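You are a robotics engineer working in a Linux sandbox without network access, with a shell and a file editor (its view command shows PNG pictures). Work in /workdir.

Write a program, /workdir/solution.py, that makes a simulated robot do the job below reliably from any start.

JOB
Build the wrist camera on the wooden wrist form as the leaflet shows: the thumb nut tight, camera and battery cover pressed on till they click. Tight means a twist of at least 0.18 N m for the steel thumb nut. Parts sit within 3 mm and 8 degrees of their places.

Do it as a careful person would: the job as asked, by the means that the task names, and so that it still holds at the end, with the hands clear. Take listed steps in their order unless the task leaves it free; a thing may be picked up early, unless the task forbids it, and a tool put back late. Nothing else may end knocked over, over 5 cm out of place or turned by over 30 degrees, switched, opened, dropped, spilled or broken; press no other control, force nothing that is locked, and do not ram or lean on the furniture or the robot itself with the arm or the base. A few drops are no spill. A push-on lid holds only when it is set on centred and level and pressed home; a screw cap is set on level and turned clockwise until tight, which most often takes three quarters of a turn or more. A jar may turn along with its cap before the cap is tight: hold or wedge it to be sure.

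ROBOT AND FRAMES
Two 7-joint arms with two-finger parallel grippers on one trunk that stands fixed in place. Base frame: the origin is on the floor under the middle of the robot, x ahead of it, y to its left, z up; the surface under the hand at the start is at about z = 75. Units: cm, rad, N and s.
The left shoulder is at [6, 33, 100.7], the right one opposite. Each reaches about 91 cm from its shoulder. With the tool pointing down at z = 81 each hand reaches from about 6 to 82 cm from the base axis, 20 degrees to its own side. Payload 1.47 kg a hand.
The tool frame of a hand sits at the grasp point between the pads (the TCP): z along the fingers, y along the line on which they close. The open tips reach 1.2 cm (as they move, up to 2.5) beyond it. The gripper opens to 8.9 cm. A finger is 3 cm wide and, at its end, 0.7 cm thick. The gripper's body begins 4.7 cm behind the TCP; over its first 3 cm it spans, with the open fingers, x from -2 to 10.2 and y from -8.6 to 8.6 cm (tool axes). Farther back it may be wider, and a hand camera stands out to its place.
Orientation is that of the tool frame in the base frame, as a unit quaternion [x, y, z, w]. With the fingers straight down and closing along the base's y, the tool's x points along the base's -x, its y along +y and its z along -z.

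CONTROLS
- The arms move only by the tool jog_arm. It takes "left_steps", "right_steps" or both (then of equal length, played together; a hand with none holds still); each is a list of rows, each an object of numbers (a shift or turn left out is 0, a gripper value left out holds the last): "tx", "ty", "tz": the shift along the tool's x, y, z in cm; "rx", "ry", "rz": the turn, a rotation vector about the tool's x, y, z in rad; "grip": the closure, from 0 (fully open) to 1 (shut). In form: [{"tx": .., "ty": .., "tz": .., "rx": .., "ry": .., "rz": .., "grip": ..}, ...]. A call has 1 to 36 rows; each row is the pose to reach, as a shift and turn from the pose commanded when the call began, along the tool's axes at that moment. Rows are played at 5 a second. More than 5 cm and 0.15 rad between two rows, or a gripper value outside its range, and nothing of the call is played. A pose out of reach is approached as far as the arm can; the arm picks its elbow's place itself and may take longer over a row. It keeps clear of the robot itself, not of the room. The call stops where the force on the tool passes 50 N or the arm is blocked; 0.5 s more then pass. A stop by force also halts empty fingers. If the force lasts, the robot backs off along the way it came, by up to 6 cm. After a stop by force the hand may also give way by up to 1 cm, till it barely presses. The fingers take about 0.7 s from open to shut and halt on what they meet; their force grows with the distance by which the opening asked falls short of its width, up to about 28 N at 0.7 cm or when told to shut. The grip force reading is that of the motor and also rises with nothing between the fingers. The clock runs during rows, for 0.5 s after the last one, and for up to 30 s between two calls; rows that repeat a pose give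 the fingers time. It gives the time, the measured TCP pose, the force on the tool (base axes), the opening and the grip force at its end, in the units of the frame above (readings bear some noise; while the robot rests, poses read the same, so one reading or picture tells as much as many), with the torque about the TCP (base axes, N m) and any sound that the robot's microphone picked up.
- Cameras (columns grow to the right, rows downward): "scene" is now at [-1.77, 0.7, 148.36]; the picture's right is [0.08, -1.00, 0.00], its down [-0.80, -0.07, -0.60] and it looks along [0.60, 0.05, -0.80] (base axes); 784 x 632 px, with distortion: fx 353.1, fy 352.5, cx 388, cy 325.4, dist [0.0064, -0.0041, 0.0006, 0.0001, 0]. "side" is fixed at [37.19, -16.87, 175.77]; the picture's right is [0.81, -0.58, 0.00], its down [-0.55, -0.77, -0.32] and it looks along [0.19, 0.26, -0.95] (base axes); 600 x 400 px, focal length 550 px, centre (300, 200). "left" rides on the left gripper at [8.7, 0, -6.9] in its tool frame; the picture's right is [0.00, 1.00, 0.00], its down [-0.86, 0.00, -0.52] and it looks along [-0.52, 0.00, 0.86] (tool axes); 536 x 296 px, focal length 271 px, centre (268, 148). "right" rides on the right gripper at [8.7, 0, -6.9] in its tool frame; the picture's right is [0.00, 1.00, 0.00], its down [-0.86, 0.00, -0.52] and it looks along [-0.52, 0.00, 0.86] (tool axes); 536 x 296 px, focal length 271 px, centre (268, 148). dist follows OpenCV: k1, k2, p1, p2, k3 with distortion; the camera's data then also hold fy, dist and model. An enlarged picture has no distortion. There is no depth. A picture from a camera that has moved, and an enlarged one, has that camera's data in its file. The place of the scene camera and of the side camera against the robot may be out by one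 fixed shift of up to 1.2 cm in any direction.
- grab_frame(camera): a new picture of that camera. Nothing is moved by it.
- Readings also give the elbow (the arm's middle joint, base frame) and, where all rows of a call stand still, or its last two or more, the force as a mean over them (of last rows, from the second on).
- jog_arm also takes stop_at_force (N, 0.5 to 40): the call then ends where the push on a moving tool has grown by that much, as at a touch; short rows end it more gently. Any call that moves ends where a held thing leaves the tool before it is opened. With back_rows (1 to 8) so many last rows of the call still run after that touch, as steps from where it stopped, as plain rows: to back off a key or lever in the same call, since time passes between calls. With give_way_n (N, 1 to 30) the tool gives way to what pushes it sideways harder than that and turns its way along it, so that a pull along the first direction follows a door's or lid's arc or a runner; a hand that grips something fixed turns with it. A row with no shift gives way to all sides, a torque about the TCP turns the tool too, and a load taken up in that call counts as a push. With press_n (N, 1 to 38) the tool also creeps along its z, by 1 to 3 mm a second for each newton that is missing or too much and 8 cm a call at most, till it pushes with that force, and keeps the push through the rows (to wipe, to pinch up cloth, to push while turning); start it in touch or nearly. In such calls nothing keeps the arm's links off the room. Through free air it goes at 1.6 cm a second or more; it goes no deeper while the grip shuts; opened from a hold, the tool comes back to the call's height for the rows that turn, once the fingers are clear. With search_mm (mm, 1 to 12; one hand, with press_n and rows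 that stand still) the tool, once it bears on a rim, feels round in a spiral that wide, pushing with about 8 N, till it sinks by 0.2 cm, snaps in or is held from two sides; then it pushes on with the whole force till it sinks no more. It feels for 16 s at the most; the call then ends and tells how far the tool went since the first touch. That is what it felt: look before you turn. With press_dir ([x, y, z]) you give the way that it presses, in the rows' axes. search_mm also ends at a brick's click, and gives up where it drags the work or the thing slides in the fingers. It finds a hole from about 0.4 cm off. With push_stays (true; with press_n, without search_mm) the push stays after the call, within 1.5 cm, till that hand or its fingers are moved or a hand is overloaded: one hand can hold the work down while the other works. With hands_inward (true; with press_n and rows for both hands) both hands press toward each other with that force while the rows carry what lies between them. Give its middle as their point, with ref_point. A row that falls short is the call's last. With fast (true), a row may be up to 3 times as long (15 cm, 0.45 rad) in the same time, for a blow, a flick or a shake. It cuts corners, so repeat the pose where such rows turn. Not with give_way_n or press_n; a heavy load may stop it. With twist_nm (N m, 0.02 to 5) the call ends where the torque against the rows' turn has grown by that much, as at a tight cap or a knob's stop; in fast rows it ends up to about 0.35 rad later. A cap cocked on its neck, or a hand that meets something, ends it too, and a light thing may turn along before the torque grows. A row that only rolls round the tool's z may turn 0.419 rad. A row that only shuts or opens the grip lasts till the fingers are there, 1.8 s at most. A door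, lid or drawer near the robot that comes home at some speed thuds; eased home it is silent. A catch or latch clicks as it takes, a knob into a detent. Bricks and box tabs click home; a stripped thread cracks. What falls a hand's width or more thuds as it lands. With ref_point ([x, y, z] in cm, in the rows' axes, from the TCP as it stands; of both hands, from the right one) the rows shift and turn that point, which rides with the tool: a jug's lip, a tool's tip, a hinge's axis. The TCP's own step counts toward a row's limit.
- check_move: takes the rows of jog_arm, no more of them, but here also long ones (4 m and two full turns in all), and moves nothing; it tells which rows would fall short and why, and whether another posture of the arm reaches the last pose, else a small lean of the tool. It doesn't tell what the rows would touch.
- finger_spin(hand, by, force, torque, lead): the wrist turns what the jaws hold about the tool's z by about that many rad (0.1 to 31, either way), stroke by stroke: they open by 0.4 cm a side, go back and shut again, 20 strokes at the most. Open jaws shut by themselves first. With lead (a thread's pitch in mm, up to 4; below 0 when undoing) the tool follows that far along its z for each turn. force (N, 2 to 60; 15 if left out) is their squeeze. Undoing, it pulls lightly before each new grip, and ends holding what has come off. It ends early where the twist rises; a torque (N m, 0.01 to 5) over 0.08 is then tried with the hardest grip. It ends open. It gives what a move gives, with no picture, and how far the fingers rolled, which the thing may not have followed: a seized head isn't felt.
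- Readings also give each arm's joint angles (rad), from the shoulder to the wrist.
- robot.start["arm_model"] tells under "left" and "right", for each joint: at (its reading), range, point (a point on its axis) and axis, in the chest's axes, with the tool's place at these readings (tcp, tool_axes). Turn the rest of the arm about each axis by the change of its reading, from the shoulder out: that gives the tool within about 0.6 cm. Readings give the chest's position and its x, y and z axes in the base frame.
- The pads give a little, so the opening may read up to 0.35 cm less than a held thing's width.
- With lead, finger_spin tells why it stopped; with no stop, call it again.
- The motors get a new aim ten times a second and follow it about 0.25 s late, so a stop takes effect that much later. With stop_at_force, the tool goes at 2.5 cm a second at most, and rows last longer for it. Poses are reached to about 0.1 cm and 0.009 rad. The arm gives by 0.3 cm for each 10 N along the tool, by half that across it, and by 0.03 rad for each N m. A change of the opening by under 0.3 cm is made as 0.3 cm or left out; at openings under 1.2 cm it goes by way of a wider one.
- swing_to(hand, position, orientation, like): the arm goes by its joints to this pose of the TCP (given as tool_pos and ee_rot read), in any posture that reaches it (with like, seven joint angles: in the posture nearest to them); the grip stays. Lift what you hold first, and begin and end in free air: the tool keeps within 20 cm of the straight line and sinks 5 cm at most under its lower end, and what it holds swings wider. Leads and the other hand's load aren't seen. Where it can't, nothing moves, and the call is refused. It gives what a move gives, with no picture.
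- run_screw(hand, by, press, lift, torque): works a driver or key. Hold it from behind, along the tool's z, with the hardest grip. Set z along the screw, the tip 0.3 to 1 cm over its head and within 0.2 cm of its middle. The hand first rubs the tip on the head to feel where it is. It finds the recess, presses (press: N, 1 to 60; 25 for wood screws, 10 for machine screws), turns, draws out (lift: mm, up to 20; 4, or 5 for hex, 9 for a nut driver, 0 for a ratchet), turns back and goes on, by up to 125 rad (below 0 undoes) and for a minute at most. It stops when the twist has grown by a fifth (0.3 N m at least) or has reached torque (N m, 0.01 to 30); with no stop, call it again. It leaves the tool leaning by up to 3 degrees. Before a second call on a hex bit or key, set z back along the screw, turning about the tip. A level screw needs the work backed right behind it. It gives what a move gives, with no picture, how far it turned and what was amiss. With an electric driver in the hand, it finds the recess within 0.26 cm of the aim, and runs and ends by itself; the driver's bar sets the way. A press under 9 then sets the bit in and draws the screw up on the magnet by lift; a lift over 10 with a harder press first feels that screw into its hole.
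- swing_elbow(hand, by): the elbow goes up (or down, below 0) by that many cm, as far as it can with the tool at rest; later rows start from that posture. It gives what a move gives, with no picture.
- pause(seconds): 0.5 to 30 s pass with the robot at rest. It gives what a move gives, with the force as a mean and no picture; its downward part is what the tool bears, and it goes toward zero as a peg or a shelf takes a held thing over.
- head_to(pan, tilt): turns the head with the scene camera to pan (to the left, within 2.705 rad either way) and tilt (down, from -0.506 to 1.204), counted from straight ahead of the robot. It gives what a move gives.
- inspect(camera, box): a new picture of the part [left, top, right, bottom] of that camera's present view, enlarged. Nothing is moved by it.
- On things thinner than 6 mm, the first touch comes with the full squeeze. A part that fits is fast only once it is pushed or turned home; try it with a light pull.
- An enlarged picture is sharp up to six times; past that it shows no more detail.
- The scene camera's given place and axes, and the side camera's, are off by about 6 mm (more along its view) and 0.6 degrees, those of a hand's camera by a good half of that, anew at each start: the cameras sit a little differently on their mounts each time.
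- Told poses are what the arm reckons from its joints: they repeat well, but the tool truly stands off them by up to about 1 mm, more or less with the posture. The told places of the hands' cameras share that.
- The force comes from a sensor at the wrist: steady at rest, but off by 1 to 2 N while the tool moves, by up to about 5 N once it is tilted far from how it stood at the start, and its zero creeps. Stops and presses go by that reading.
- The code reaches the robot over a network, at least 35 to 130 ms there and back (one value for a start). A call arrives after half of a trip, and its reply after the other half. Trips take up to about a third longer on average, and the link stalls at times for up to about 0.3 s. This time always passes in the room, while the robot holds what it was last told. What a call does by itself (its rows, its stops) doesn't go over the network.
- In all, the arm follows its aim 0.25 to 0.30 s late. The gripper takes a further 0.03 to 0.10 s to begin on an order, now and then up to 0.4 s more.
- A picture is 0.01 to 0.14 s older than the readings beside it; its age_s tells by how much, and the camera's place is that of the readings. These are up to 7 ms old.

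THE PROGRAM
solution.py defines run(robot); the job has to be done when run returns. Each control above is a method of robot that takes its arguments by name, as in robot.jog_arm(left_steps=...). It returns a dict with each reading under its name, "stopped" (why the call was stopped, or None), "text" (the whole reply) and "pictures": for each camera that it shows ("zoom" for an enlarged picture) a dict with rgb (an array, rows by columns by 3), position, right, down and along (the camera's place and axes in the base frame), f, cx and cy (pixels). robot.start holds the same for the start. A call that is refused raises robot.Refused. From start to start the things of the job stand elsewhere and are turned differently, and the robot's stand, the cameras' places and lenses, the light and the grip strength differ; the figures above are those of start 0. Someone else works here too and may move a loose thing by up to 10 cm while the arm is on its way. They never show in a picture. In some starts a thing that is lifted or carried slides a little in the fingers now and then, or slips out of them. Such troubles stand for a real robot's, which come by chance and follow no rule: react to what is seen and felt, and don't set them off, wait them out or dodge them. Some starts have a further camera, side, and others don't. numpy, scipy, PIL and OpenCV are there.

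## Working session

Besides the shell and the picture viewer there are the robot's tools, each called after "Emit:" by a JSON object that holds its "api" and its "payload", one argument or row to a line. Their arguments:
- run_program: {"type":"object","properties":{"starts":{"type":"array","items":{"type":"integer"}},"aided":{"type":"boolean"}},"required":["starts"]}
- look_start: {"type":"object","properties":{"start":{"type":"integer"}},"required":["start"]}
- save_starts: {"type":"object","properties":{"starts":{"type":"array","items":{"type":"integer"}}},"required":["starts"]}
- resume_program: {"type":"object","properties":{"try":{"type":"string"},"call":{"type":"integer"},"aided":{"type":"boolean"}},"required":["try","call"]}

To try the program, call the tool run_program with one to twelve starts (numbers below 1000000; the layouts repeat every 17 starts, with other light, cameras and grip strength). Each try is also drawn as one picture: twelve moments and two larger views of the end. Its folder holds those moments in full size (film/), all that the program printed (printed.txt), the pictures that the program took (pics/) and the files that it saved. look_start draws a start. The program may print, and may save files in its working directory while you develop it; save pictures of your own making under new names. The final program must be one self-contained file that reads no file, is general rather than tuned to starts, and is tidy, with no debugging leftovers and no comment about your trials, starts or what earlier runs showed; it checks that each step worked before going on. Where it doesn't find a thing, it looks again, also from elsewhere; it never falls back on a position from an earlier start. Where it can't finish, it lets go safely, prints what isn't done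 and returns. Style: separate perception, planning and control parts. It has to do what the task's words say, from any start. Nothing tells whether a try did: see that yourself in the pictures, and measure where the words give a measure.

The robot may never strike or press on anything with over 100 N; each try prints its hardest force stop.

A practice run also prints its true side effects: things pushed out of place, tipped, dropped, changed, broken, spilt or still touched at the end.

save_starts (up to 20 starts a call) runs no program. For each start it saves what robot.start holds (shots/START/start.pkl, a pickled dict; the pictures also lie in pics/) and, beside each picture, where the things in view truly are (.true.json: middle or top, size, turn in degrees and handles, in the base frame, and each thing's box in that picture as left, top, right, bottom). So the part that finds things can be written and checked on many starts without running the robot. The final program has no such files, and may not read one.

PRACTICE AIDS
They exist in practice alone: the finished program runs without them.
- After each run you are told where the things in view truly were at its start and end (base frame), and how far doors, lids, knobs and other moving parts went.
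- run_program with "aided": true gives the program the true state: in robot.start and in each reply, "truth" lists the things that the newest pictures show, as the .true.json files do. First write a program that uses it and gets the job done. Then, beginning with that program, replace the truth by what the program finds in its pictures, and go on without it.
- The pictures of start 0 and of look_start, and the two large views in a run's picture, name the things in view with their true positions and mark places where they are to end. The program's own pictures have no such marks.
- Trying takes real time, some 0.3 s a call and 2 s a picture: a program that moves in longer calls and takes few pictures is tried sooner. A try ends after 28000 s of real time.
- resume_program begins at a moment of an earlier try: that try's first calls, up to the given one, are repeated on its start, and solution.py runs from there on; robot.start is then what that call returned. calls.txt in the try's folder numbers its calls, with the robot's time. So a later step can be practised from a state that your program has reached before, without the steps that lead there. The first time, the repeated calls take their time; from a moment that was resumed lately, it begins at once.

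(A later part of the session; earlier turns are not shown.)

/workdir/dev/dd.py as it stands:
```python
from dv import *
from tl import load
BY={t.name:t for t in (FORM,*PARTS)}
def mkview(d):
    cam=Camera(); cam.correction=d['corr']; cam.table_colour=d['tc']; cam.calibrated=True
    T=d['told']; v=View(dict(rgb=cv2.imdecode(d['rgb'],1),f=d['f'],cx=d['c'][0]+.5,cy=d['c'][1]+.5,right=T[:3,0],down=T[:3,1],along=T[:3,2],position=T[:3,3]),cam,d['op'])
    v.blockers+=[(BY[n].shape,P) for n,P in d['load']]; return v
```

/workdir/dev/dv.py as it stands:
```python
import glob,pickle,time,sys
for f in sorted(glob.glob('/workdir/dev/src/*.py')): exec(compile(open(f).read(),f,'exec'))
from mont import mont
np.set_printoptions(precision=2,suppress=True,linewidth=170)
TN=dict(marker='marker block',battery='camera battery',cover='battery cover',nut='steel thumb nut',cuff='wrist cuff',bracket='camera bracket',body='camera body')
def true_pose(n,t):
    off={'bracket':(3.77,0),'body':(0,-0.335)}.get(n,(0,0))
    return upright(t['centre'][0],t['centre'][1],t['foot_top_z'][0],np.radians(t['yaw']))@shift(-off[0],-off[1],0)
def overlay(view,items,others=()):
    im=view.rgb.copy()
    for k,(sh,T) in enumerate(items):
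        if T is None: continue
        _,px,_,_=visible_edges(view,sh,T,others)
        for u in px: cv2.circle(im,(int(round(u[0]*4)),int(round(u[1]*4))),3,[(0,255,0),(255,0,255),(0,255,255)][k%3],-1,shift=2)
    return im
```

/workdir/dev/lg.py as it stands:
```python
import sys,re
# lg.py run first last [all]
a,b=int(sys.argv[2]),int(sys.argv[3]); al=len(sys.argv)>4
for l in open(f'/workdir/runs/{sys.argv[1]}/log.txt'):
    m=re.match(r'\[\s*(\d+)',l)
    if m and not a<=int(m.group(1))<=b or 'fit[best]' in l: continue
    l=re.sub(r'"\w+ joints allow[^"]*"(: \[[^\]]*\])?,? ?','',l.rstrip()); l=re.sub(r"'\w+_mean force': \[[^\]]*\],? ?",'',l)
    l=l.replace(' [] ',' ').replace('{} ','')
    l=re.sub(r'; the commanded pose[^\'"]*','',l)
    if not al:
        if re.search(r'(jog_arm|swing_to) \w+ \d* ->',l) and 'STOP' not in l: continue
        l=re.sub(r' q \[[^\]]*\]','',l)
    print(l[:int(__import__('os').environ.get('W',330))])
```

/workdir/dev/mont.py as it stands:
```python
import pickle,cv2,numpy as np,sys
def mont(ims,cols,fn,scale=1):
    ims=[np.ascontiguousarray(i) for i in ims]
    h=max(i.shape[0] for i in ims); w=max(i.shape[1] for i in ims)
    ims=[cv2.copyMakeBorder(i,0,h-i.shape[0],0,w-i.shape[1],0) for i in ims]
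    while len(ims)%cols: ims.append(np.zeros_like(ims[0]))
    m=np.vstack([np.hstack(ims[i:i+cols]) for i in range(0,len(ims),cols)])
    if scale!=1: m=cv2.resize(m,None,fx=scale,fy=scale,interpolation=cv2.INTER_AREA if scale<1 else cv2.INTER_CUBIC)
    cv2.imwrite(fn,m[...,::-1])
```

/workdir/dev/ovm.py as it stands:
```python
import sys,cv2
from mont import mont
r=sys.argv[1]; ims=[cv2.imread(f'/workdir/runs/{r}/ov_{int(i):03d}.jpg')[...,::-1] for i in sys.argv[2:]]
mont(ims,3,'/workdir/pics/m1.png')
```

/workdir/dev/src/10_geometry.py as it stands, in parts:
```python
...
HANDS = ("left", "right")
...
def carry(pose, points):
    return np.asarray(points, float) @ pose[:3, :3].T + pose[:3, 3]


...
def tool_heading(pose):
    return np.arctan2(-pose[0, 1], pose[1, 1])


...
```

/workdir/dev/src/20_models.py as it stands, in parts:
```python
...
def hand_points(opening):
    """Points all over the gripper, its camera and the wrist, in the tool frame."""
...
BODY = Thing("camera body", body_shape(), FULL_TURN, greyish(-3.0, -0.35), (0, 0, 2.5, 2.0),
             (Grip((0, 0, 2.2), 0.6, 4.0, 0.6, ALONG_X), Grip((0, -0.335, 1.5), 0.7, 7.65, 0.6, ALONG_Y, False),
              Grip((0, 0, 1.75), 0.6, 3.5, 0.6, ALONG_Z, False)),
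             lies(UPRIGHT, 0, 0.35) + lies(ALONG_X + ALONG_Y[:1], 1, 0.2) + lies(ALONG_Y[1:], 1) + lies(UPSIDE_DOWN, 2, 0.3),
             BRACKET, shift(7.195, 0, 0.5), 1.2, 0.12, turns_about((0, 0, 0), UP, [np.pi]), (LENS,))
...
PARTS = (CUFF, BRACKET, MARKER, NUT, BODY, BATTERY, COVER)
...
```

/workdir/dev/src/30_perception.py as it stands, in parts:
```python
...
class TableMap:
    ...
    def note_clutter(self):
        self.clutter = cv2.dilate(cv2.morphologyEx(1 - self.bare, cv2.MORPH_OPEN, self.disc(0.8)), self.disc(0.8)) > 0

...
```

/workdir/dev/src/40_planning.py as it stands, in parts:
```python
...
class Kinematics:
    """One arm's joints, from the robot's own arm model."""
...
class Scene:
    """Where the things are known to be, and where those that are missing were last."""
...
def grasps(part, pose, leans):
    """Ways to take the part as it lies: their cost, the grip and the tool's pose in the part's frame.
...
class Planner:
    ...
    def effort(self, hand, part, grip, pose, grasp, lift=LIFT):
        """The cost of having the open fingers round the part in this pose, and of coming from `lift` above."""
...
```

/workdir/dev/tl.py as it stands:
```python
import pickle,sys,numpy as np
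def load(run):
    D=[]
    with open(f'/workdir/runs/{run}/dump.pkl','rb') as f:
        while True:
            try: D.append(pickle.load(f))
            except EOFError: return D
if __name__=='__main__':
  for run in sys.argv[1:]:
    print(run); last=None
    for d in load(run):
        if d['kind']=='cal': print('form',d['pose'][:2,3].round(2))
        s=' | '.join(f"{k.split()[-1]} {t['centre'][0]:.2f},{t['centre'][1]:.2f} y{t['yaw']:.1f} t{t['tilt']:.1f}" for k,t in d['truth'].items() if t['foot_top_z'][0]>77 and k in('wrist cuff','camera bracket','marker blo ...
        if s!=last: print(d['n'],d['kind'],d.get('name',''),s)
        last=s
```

```bash
cd /workdir/dev; W=260 python3 lg.py 023_start8 422 428 all; echo; W=260 python3 lg.py 023_start8 504 508 all; echo; W=220 python3 lg.py 023_start9 112 256 | cut -c1-220; echo;  W=200 python3 lg.py 023_start3 296 340 | grep -v "^\[.*jog_arm"
```

```text
[ 422  626.8]    jog_arm left 19 {'stop_at_force': 5} -> [63.66, 4.71, 85.89] w 4.0 F [0.8, -0.1, 0.7] M [0.02, 0.12, 0.0] q [ 0.36  0.7   0.14  1.36 -0.1   1.09  0.53] ["stopped in row 19 (left hand): the force on the tool changed by as much as was asked's li
[ 423  626.8] held ov64 camera body (63.76,4.79,81.80 yaw-88.4 tilt0.3) sup 0.82 slid [-0.    -0.     0.001 -0.     0.001  0.   ]   truth c[63.4, 4.7, 83.6] yaw-89.0 tilt0 z[81.8, 85.4]
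[ 423  626.8] insert height 0.21  truth c[63.4, 4.7, 83.6] yaw-89.0 tilt0 z[81.8, 85.4]
[ 424  630.0]    jog_arm left 12 {'press_n': 25, 'press_dir': [0.0028582634369228453, 0.0015733266864710836, 0.999994677472467]} -> [63.71, 4.71, 85.74] w 4.0 F [-8.9, 4.8, 24.6] M [0.2, 0.44, 0.1] q [ 0.36  0.7   0.14  1.36 -0.1   1.08  0.53] ['heard: snap']
[ 425  631.9]    jog_arm left 1 -> [63.69, 4.73, 85.76] w 5.2 F [0.7, -0.1, 0.1] M [0.03, 0.12, 0.01] q [ 0.36  0.7   0.14  1.37 -0.1   1.08  0.53] []
[ 426  633.4]    jog_arm left 4 -> [63.57, 4.78, 86.78] w 5.2 F [1.0, -0.2, -0.1] M [0.05, 0.16, 0.01] q [ 0.36  0.69  0.14  1.35 -0.09  1.11  0.52] []
[ 426  633.4] SETBACK in advance the left arm was not able to follow
[ 426  633.4] PICK camera body left 0 seat (63.76,4.79,81.80 yaw-88.4 tilt0.3) lean 0 > 0 uv [-0.   0.6] real 349
[ 427  635.9]    jog_arm left 4 -> [56.35, 8.29, 101.88] w 5.2 F [0.8, -0.2, -0.1] M [0.04, 0.11, 0.01] q [ 0.32  0.3   0.16  1.51 -0.05  1.34  0.5 ] []
[ 428  637.7]    swing_to left  -> [56.31, 8.38, 101.99] w 5.2 F [0.8, -0.3, 0.1] M [0.04, 0.13, 0.01] q [0.44 0.29 0.02 1.52 0.   1.33 0.48] []

[ 504  750.5] held ov89 battery cover (63.70,4.78,85.04 yaw91.6 tilt0.3) sup 0.93 slid [-0.     0.     0.001  0.     0.001 -0.001]   truth c[63.8, 4.8, 85.8] yaw91.0 tilt1 z[85.0, 86.7]
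[ 504  750.5] insert height 0.23  truth c[63.8, 4.8, 85.8] yaw91.0 tilt1 z[85.0, 86.7]
[ 505  753.7]    jog_arm right 12 {'press_n': 25, 'press_dir': [0.008930001499779424, -0.005008886708167613, 0.99994758168974]} -> [63.8, 4.73, 87.67] w 4.0 F [-9.4, -7.6, 24.4] M [-0.23, 0.45, 0.13] q [ 0.39  0.92  0.38  0.98 -0.31  1.28 -2.45] ['heard: snap'
[ 506  755.6]    jog_arm right 1 -> [63.79, 4.73, 87.68] w 5.2 F [1.0, -0.2, 1.5] M [0.05, 0.14, 0.04] q [ 0.39  0.92  0.38  0.98 -0.31  1.28 -2.45] []
[ 507  757.1]    jog_arm right 4 -> [63.81, 4.73, 87.93] w 5.2 F [0.9, -0.3, 1.2] M [0.06, 0.11, 0.03] q [ 0.39  0.93  0.38  0.95 -0.31  1.3  -2.46] []
[ 507  757.1] SETBACK in advance the right arm was not able to follow
[ 507  757.1] PICK battery cover left 0 seat (63.70,4.78,85.04 yaw91.6 tilt0.3) lean 0 > 0 uv [0.  0.5] real 402
[ 508  759.9]    jog_arm right 5 -> [53.0, -2.32, 101.96] w 5.2 F [0.9, -0.1, 1.6] M [0.04, 0.13, 0.04] q [ 0.19  0.32  0.48  1.52 -0.15  1.34 -2.48] []

[ 113  123.7] fit[grasp] ov3 wrist cuff (44.82,0.01,75.00 yaw98.5 tilt0.0) sup 0.88 seen 0.38 moved [-0.073  0.004 -0.    -0.     0.    -0.005]  truth c[44.7, 0.2, 79.4] yaw-81.0 tilt0 z[75.0, 83.8]
[ 115  125.5] low way 4 rows 2.0 of 14.0
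[ 117  127.0] held ov4 wrist cuff (46.81,0.25,77.00 yaw80.9 tilt0.4) sup 0.88 slid [-0.     0.002  0.005  0.    -0.001  0.   ]   truth c[46.7, 0.4, 81.4] yaw-98.0 tilt0 z[77.0, 85.8]
[ 118  129.1]    jog_arm left 14 -> [37.37, 9.22, 88.35] w 0.0 F [0.1, 0.3, -0.6] M [-0.06, 0.01, -0.02] ['stopped in row 6 (left hand): the held thing left the tool'] STOP
[ 118  129.1] SETBACK in insert the wrist cuff slipped out of the fingers
[ 120  132.5] find wrist cuff [37.522  9.108 88.354] real 91
[ 143  166.4] pin ov[5, 6, 7, 8, 9] wrist cuff at [40.  5. 77.] (40.24,5.63,75.00 yaw-96.2 tilt0.0) sup 0.53 seen 2.76  truth c[40.2, 5.7, 79.4] yaw-96.0 tilt0 z[75.0, 83.8]
[ 154  205.5] pin ov[10, 11, 12, 13, 14] wrist cuff at [77. 18. 77.] (77.87,10.27,77.19 yaw-177.1 tilt90.0) sup 0.18 seen 2.64  truth c[40.2, 5.7, 79.4] yaw-96.0 tilt0 z[75.0, 83.8]
[ 167  246.9] pin ov[15, 16, 17, 18, 19] wrist cuff at [ 71. -35.  77.] (63.89,-36.49,77.19 yaw62.9 tilt90.0) sup 0.13 seen 2.69  truth c[40.2, 5.7, 79.4] yaw-96.0 tilt0 z[75.0, 83.8]
[ 193  306.0] pin ov[20, 21, 22, 23] wrist cuff at [ 83. -38.  77.] (82.24,-40.62,75.00 yaw86.7 tilt0.0) sup 0.28 seen 2.33  truth c[40.2, 5.7, 79.4] yaw-96.0 tilt0 z[75.0, 83.8]
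[ 205  344.2] pin ov[24, 25, 26, 27, 28] wrist cuff at [ 78. -17.  77.] (81.52,-9.81,77.19 yaw150.5 tilt90.0) sup 0.29 seen 2.46  truth c[40.2, 5.7, 79.4] yaw-96.0 tilt0 z[75.0, 83.8]
[ 217  381.8] pin ov[29, 30, 31, 32, 33] wrist cuff at [ 17. -13.  77.] (17.86,-12.34,78.56 yaw97.4 tilt112.2) sup 0.18 seen 2.62  truth c[40.2, 5.7, 79.4] yaw-96.0 tilt0 z[75.0, 83.8]
[ 252  456.1] pin ov[34, 35, 36, 37, 38] wrist cuff at [ 18. -23.  77.] (16.24,-20.99,77.19 yaw-155.4 tilt90.0) sup 0.17 seen 2.65  truth c[40.2, 5.7, 79.4] yaw-96.0 tilt0 z[75.0, 83.8]
[ 253  481.2] SETBACK in find the robot refused a move (it found no way there; nothing moved)
[ 253  481.2] find wrist cuff [37.522  9.108 88.354] real 332

[ 298  479.1] assembly ov[55, 56, 57] (63.49,-3.03,74.96 yaw-0.1 tilt0.0) 0.81 cuff [0.031 0.033] 90.1 s0.87/0.7 | bracket [-0.037  0.12 ] -90.1 s0.78/0.6 | block [ 0.001 -0.007] 90.0 s0.93/1.4
[ 298  479.1] PICK thumb nut right 0 seat (63.60,-3.03,84.76 yaw-59.8 tilt0.0) lean -0 > -0 uv [0.  0.7] real 273
[ 302  484.9] locate thumb nut (55.26,-4.02,75.00 yaw0.2 tilt0.0)  truth c[55.3, -4.0, 75.7] yaw-117.0 tilt0 z[75.0, 76.5]
[ 304  486.1] SETBACK in locate the thumb nut is no longer where it was
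[ 304  486.1] find thumb nut [55.259 -4.021 75.75 ] real 275
[ 327  519.3] pin ov[58, 59, 60, 61, 62] thumb nut at [55. -4. 76.] (55.27,-4.01,75.00 yaw57.3 tilt0.0) sup 0.85 seen 2.14  truth c[55.3, -4.0, 75.7] yaw-117.0 tilt0 z[75.0, 76.5]
[ 327  519.3] misfit nut [12.878  0.   ]
[ 327  519.3] FOUND thumb nut (55.27,-4.01,75.00 yaw57.3 tilt0.0)  [55.27  -4.005 75.75 ]  truth c[55.3, -4.0, 75.7] yaw-117.0 tilt0 z[75.0, 76.5]
[ 334  543.8] assembly ov[63, 64] (63.58,-3.05,74.95 yaw0.2 tilt0.0) 0.87 cuff [0.025 0.036] 90.1 s0.89/0.5 | bracket [-0.043  0.133] -90.1 s0.85/0.3 | block [ 0.013 -0.012] 90.1 s0.95/0.9
[ 334  543.8] PICK thumb nut left 0 seat (63.53,-2.99,84.83 yaw-60.0 tilt0.0) lean 0 > -0 uv [-0.9  0.7] real 302
[ 338  553.0] locate thumb nut (55.28,-4.04,75.00 yaw57.3 tilt0.0)  truth c[55.3, -4.0, 75.7] yaw-117.0 tilt0 z[75.0, 76.5]
[ 340  554.4] SETBACK in locate the thumb nut is no longer where it was
[ 340  554.4] find thumb nut [55.278 -4.043 75.75 ] real 305
```

```bash
cd /workdir/dev; ls ../runs/023_start8 | grep -v ov_ | head; sed -n 503,509p ../runs/023_start8/calls.txt | cut -c1-400; grep -A3 "press_n" ../runs/020_start10/log.txt | cut -c1-330; python3 ovm.py 023_start9 5 6 7 8 9
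```

```text
calls.txt
dump.pkl
film
film.png
log.txt
pics
printed.txt
solution.py
503 750.5 s jog_arm
504 750.6 s inspect
505 753.7 s jog_arm
506 755.6 s jog_arm
507 757.1 s jog_arm
508 759.9 s jog_arm
509 762.8 s swing_to
[ 368  485.5]    jog_arm right 12 {'press_n': 25, 'press_dir': [-0.0027126544152301993, -0.007638227092363925, 0.9999671489568595]} -> [58.87, -5.18, 85.72] w 4.0 F [-10.5, -7.3, 24.8] M [-0.08, 0.37, 0.15] q [ 0.46  0.54  0.04  1.63 -0.04  0.97  0.48] ['heard: snap'] 
[ 369  487.4]    jog_arm right 1 {} -> [58.87, -5.18, 85.73] w 5.2 F [0.3, -0.5, 0.2] M [0.08, 0.07, -0.01] q [ 0.46  0.53  0.04  1.64 -0.04  0.97  0.48] [] 
[ 370  489.1]    jog_arm right 5 {} -> [58.78, -5.16, 87.09] w 5.2 F [0.2, -0.5, 0.1] M [0.08, 0.06, -0.01] q [ 0.45  0.52  0.04  1.62 -0.03  1.01  0.48] [] 
[ 371  491.0]    jog_arm right 2 {} -> [58.68, -1.32, 91.53] w 8.88 F [0.1, -0.6, 0.2] M [0.08, 0.06, -0.02] q [ 0.5   0.54  0.06  1.46 -0.03  1.15  0.53] [] 
--
[ 435  568.0]    jog_arm right 12 {'press_n': 25, 'press_dir': [0.002607523058075718, 0.004694215889543231, 0.99998558247641]} -> [58.84, -5.19, 87.71] w 4.0 F [-9.5, -6.8, 24.1] M [-0.12, 0.29, 0.09] q [ 0.32  0.52  0.21  1.62 -0.12  1.02  0.53] ['heard: snap'] 
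[ 436  569.9]    jog_arm right 1 {} -> [58.83, -5.2, 87.72] w 5.2 F [0.3, -0.5, -0.1] M [0.08, 0.08, -0.01] q [ 0.32  0.51  0.21  1.62 -0.12  1.02  0.53] [] 
[ 437  571.3]    jog_arm right 4 {} -> [58.73, -5.21, 88.28] w 5.2 F [0.0, -0.3, -0.2] M [0.05, 0.04, -0.02] q [ 0.31  0.51  0.21  1.61 -0.11  1.04  0.53] [] 
[ 438  573.2]    jog_arm right 2 {} -> [58.69, -1.27, 91.68] w 8.88 F [0.1, -0.2, 0.1] M [0.04, 0.05, -0.02] q [ 0.38  0.55  0.22  1.45 -0.12  1.16  0.59] [] 
```

View /workdir/pics/m1.png

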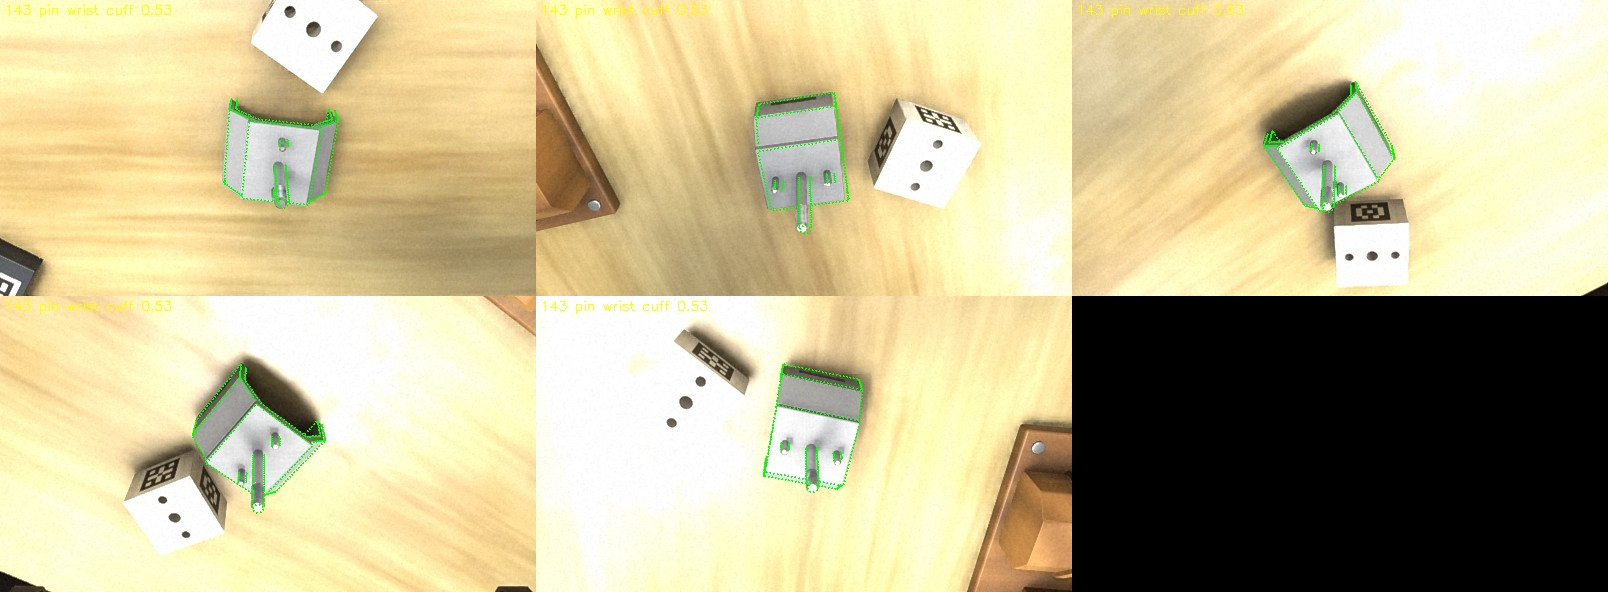

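```bash
cd /workdir/dev; cat pm.py; ls ../runs/023_start3/pics | awk -F_ '$1>=300 && $1<=304 || $1>=337 && $1<=341' | paste -sd' '; W=200 python3 lg.py 023_start3 548 636 | grep -v "jog_arm" | cut -c1-200;  grep -h calibrate ../runs/023*/log.txt
```

```text
import sys,glob,cv2,os
from mont import mont
# pm.py RUN first last : montage of program pictures by index from the end or by number
fs=sorted(f for f in glob.glob(f'/workdir/runs/{sys.argv[1]}/pics/*.png') if int(sys.argv[2])<=int(os.path.basename(f).split('_')[0])<=int(sys.argv[3]))
fs=fs[::int(sys.argv[4]) if len(sys.argv)>4 else 1][:12]
ims=[]
for f in fs:
    im=cv2.imread(f)[...,::-1].copy(); cv2.putText(im,os.path.basename(f),(4,14),0,.45,(255,255,0),1); ims.append(im)
mont(ims,3,'/workdir/pics/m1.png',float(os.environ.get('S',.75))); print([os.path.basename(f) for f in fs])
300_zoom.json 300_zoom.png 304_zoom.json 304_zoom.png 338_zoom.json 338_zoom.png
[ 551  864.6] assembly ov[90, 91] (63.52,-2.97,74.99 yaw-0.4 tilt0.0) 0.74 cuff [0.031 0.03 ] 90.1 s0.82/0.1 | bracket [-0.01   0.055] -90.7 s0.79/0.4 | block [0.018 0.067] 89.8 s0.88/0.6 | nut [0.006
[ 551  864.6] fit[inspect] ov92 thumb nut (63.53,-2.97,84.80 yaw89.6 tilt0.9) sup 0.79 seen 0.91 moved [-0.059 -0.001 -0.059 -0.002  0.015  0.   ]  truth c[63.5, -3.0, 85.6] yaw-98.0 tilt0 z[84.9, 86.
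[ 551  864.6] misfit nut [0.068 0.015]
[ 551  864.6] SETBACK in advance no hand can take the camera body where it lies
[ 551  864.6] find camera body [ 75.853 -11.5    76.749] real 462
[ 581  920.9] pin ov[93, 94] camera body at [ 69.459 -12.009  83.989] (67.70,-9.31,74.55 yaw-179.8 tilt13.7) sup 0.41 seen 0.55  truth c[75.9, -11.7, 76.7] yaw-108.0 tilt0 z[75.0, 78.5]
[ 616  991.7] pin ov[95, 96, 97] camera body at [ 78. -13.  77.] (76.22,-11.83,75.00 yaw-108.5 tilt0.0) sup 0.77 seen 2.07  truth c[75.9, -11.7, 76.7] yaw-108.0 tilt0 z[75.0, 78.5]
[ 616  991.7] misfit body [14.576  0.304]
[ 616  991.7] FOUND camera body (76.22,-11.83,75.00 yaw-108.5 tilt0.0)  [ 75.907 -11.721  76.75 ]  truth c[75.9, -11.7, 76.7] yaw-108.0 tilt0 z[75.0, 78.5]
[ 616  991.7] SETBACK in advance no hand can take the camera body where it lies
[ 616  991.7] find camera body [ 75.907 -11.721  76.75 ] real 532
[ 635 1049.5] pin ov[98, 99, 100, 101] camera body at [ 78. -12.  77.] (76.26,-11.81,75.00 yaw-108.6 tilt0.0) sup 0.74 seen 2.78  truth c[75.9, -11.7, 76.7] yaw-108.0 tilt0 z[75.0, 78.5]
[ 635 1049.5] misfit body [14.606  0.305]
[ 635 1049.5] FOUND camera body (76.26,-11.81,75.00 yaw-108.6 tilt0.0)  [ 75.942 -11.704  76.75 ]  truth c[75.9, -11.7, 76.7] yaw-108.0 tilt0 z[75.0, 78.5]
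[ 635 1049.5] PICK camera body right 0 relay (60.00,-23.66,75.00 yaw0.0 tilt0.0) lean 10 > 10 uv [0.  0.6] real 578
[  25   36.5] calibrate (63.54,-3.03,74.98 yaw0.2 tilt0.0) sup 0.79 [-0.173  0.208 -0.751  0.006 -0.002 -0.001]
[  38   62.1] calibrate (63.51,-3.01,74.98 yaw-0.2 tilt0.0) sup 0.78 [-0.177 -0.202 -0.963 -0.004  0.003 -0.002]
[  25   36.9] calibrate (58.40,-3.06,75.00 yaw0.2 tilt0.0) sup 0.78 [ 0.095  0.063  0.027  0.012 -0.001  0.007]
[  38   63.1] calibrate (58.52,-3.07,75.02 yaw0.2 tilt0.0) sup 0.84 [ 0.035 -0.136  0.588  0.002  0.008  0.002]
[  25   34.6] calibrate (63.52,12.06,75.01 yaw0.3 tilt0.0) sup 0.74 [-0.251  0.07   0.378  0.006  0.007 -0.005]
[  38   59.4] calibrate (63.44,12.04,75.00 yaw0.6 tilt0.0) sup 0.77 [-0.134 -0.033 -0.194  0.003 -0.005 -0.008]
[  25   33.9] calibrate (58.66,1.88,75.02 yaw-0.8 tilt0.0) sup 0.71 [-0.062 -0.397  0.26  -0.008 -0.009  0.009]
[  38   60.6] calibrate (58.61,2.00,75.02 yaw0.3 tilt0.0) sup 0.80 [-0.149 -0.023  0.552 -0.001 -0.006 -0.006]
```

```bash
cd /workdir/dev; python3 pm.py 023_start3 297 342; cat > t20.py <<'P'
from dd import *
D=load('023_start3'); d=[x for x in D if x['kind']=='pin' and x['name']=='camera body'][1]
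st=pickle.load(open('/workdir/shots/3/start.pkl','rb')); sc=Scene(); sc.poses={BY[n]:T for n,T in d['others']}; sc.poses[BODY]=d['pose']; sc.fitted=list(PARTS[:4])
sc.table.bare[:]=1; sc.table.note_clutter()
pl=Planner(sc,{h:Kinematics(st,h) for h in HANDS})
n=0
for c,g,G in grasps(BODY,d['pose'],pl.LEANS):
    T=d['pose']@G; e=pl.effort('right',BODY,g,d['pose'],G); P=carry(T,hand_points(g.opening))
    if e<np.inf and n<14: n+=1; print(round(c,1),BODY.grips.index(g),f'lean {np.degrees(np.arctan2(T[2,0],-T[2,2])):.0f} head {np.degrees(tool_heading(T)):.0f} e {e:.1f}', 'maxx',(P[:,0]-.4*(P[:,2]-75)).max().round(1))
P
OMP_NUM_THREADS=1 python3 t20.py
```

```text
['298_zoom.png', '300_zoom.png', '304_zoom.png', '306_zoom.png', '309_zoom.png', '310_left.png', '314_zoom.png', '316_zoom.png', '318_zoom.png', '322_zoom.png', '326_zoom.png', '328_zoom.png']
1.1 0 lean 10 head 161 e 0.4 maxx 80.6
1.1 0 lean -10 head -19 e 1.8 maxx 77.9
2.3 0 lean 19 head 161 e 0.2 maxx 78.5
2.4 0 lean 10 head 161 e 0.2 maxx 79.8
2.4 0 lean 10 head 161 e 0.8 maxx 81.4
2.4 0 lean -10 head -19 e 1.9 maxx 78.7
2.5 0 lean 10 head 161 e 0.4 maxx 80.4
2.5 0 lean -10 head -19 e 1.1 maxx 77.7
2.8 1 lean 10 head -109 e 2.5 maxx 80.9
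2.8 1 lean -10 head 71 e 2.5 maxx 80.9
2.9 1 lean 10 head -109 e 1.8 maxx 80.5
2.9 1 lean -10 head 71 e 1.8 maxx 80.5
3.5 0 lean 29 head 161 e 0.5 maxx 77.7
3.6 0 lean 19 head 161 e 0.2 maxx 77.8
```

View /workdir/pics/m1.png

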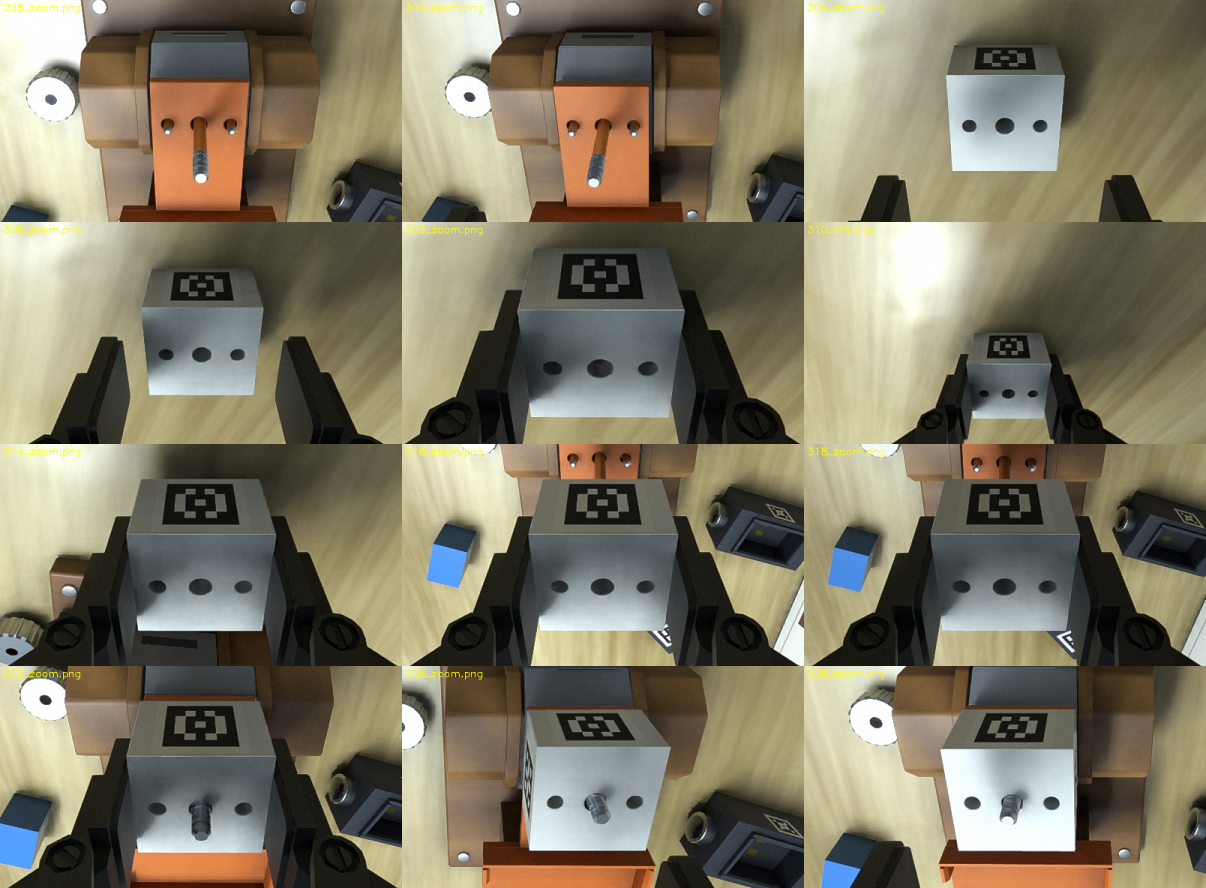

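```bash
cd /workdir/dev; ls; wc -l src/*.py
```

```text
b1.pkl
b1.py
b2.pkl
b2.py
body.pkl
build.sh
bundle.py
cross.py
dd.py
ds.py
dv.py
e1.py
e2.py
e3.py
e4.py
e5.py
ed.py
fitlib.py
hunt.pkl
hunt.py
hunt2.py
kin.py
lg.py
mA.py
mB.py
mkbody.py
mont.py
o1
o2
ovm.py
plan1.py
pm.py
pmodels.py
rect.py
ring0.pkl
ring1.pkl
show.py
sm.sh
sol_013.py
src
src_v13
src_v20
src_v22
sv
t1.py
t10.py
t11.py
t2.py
t20.py
t3.py
t4.py
t5.py
t6.py
t7.py
t8.py
t9.py
tl.py
trace.py
vote.py
x1.py
xbase.py
xdrop.py
y1.py
y2.py
   118 src/10_geometry.py
   445 src/20_models.py
   547 src/30_perception.py
   398 src/40_planning.py
   136 src/50_control.py
   428 src/60_job.py
  2072 total
```

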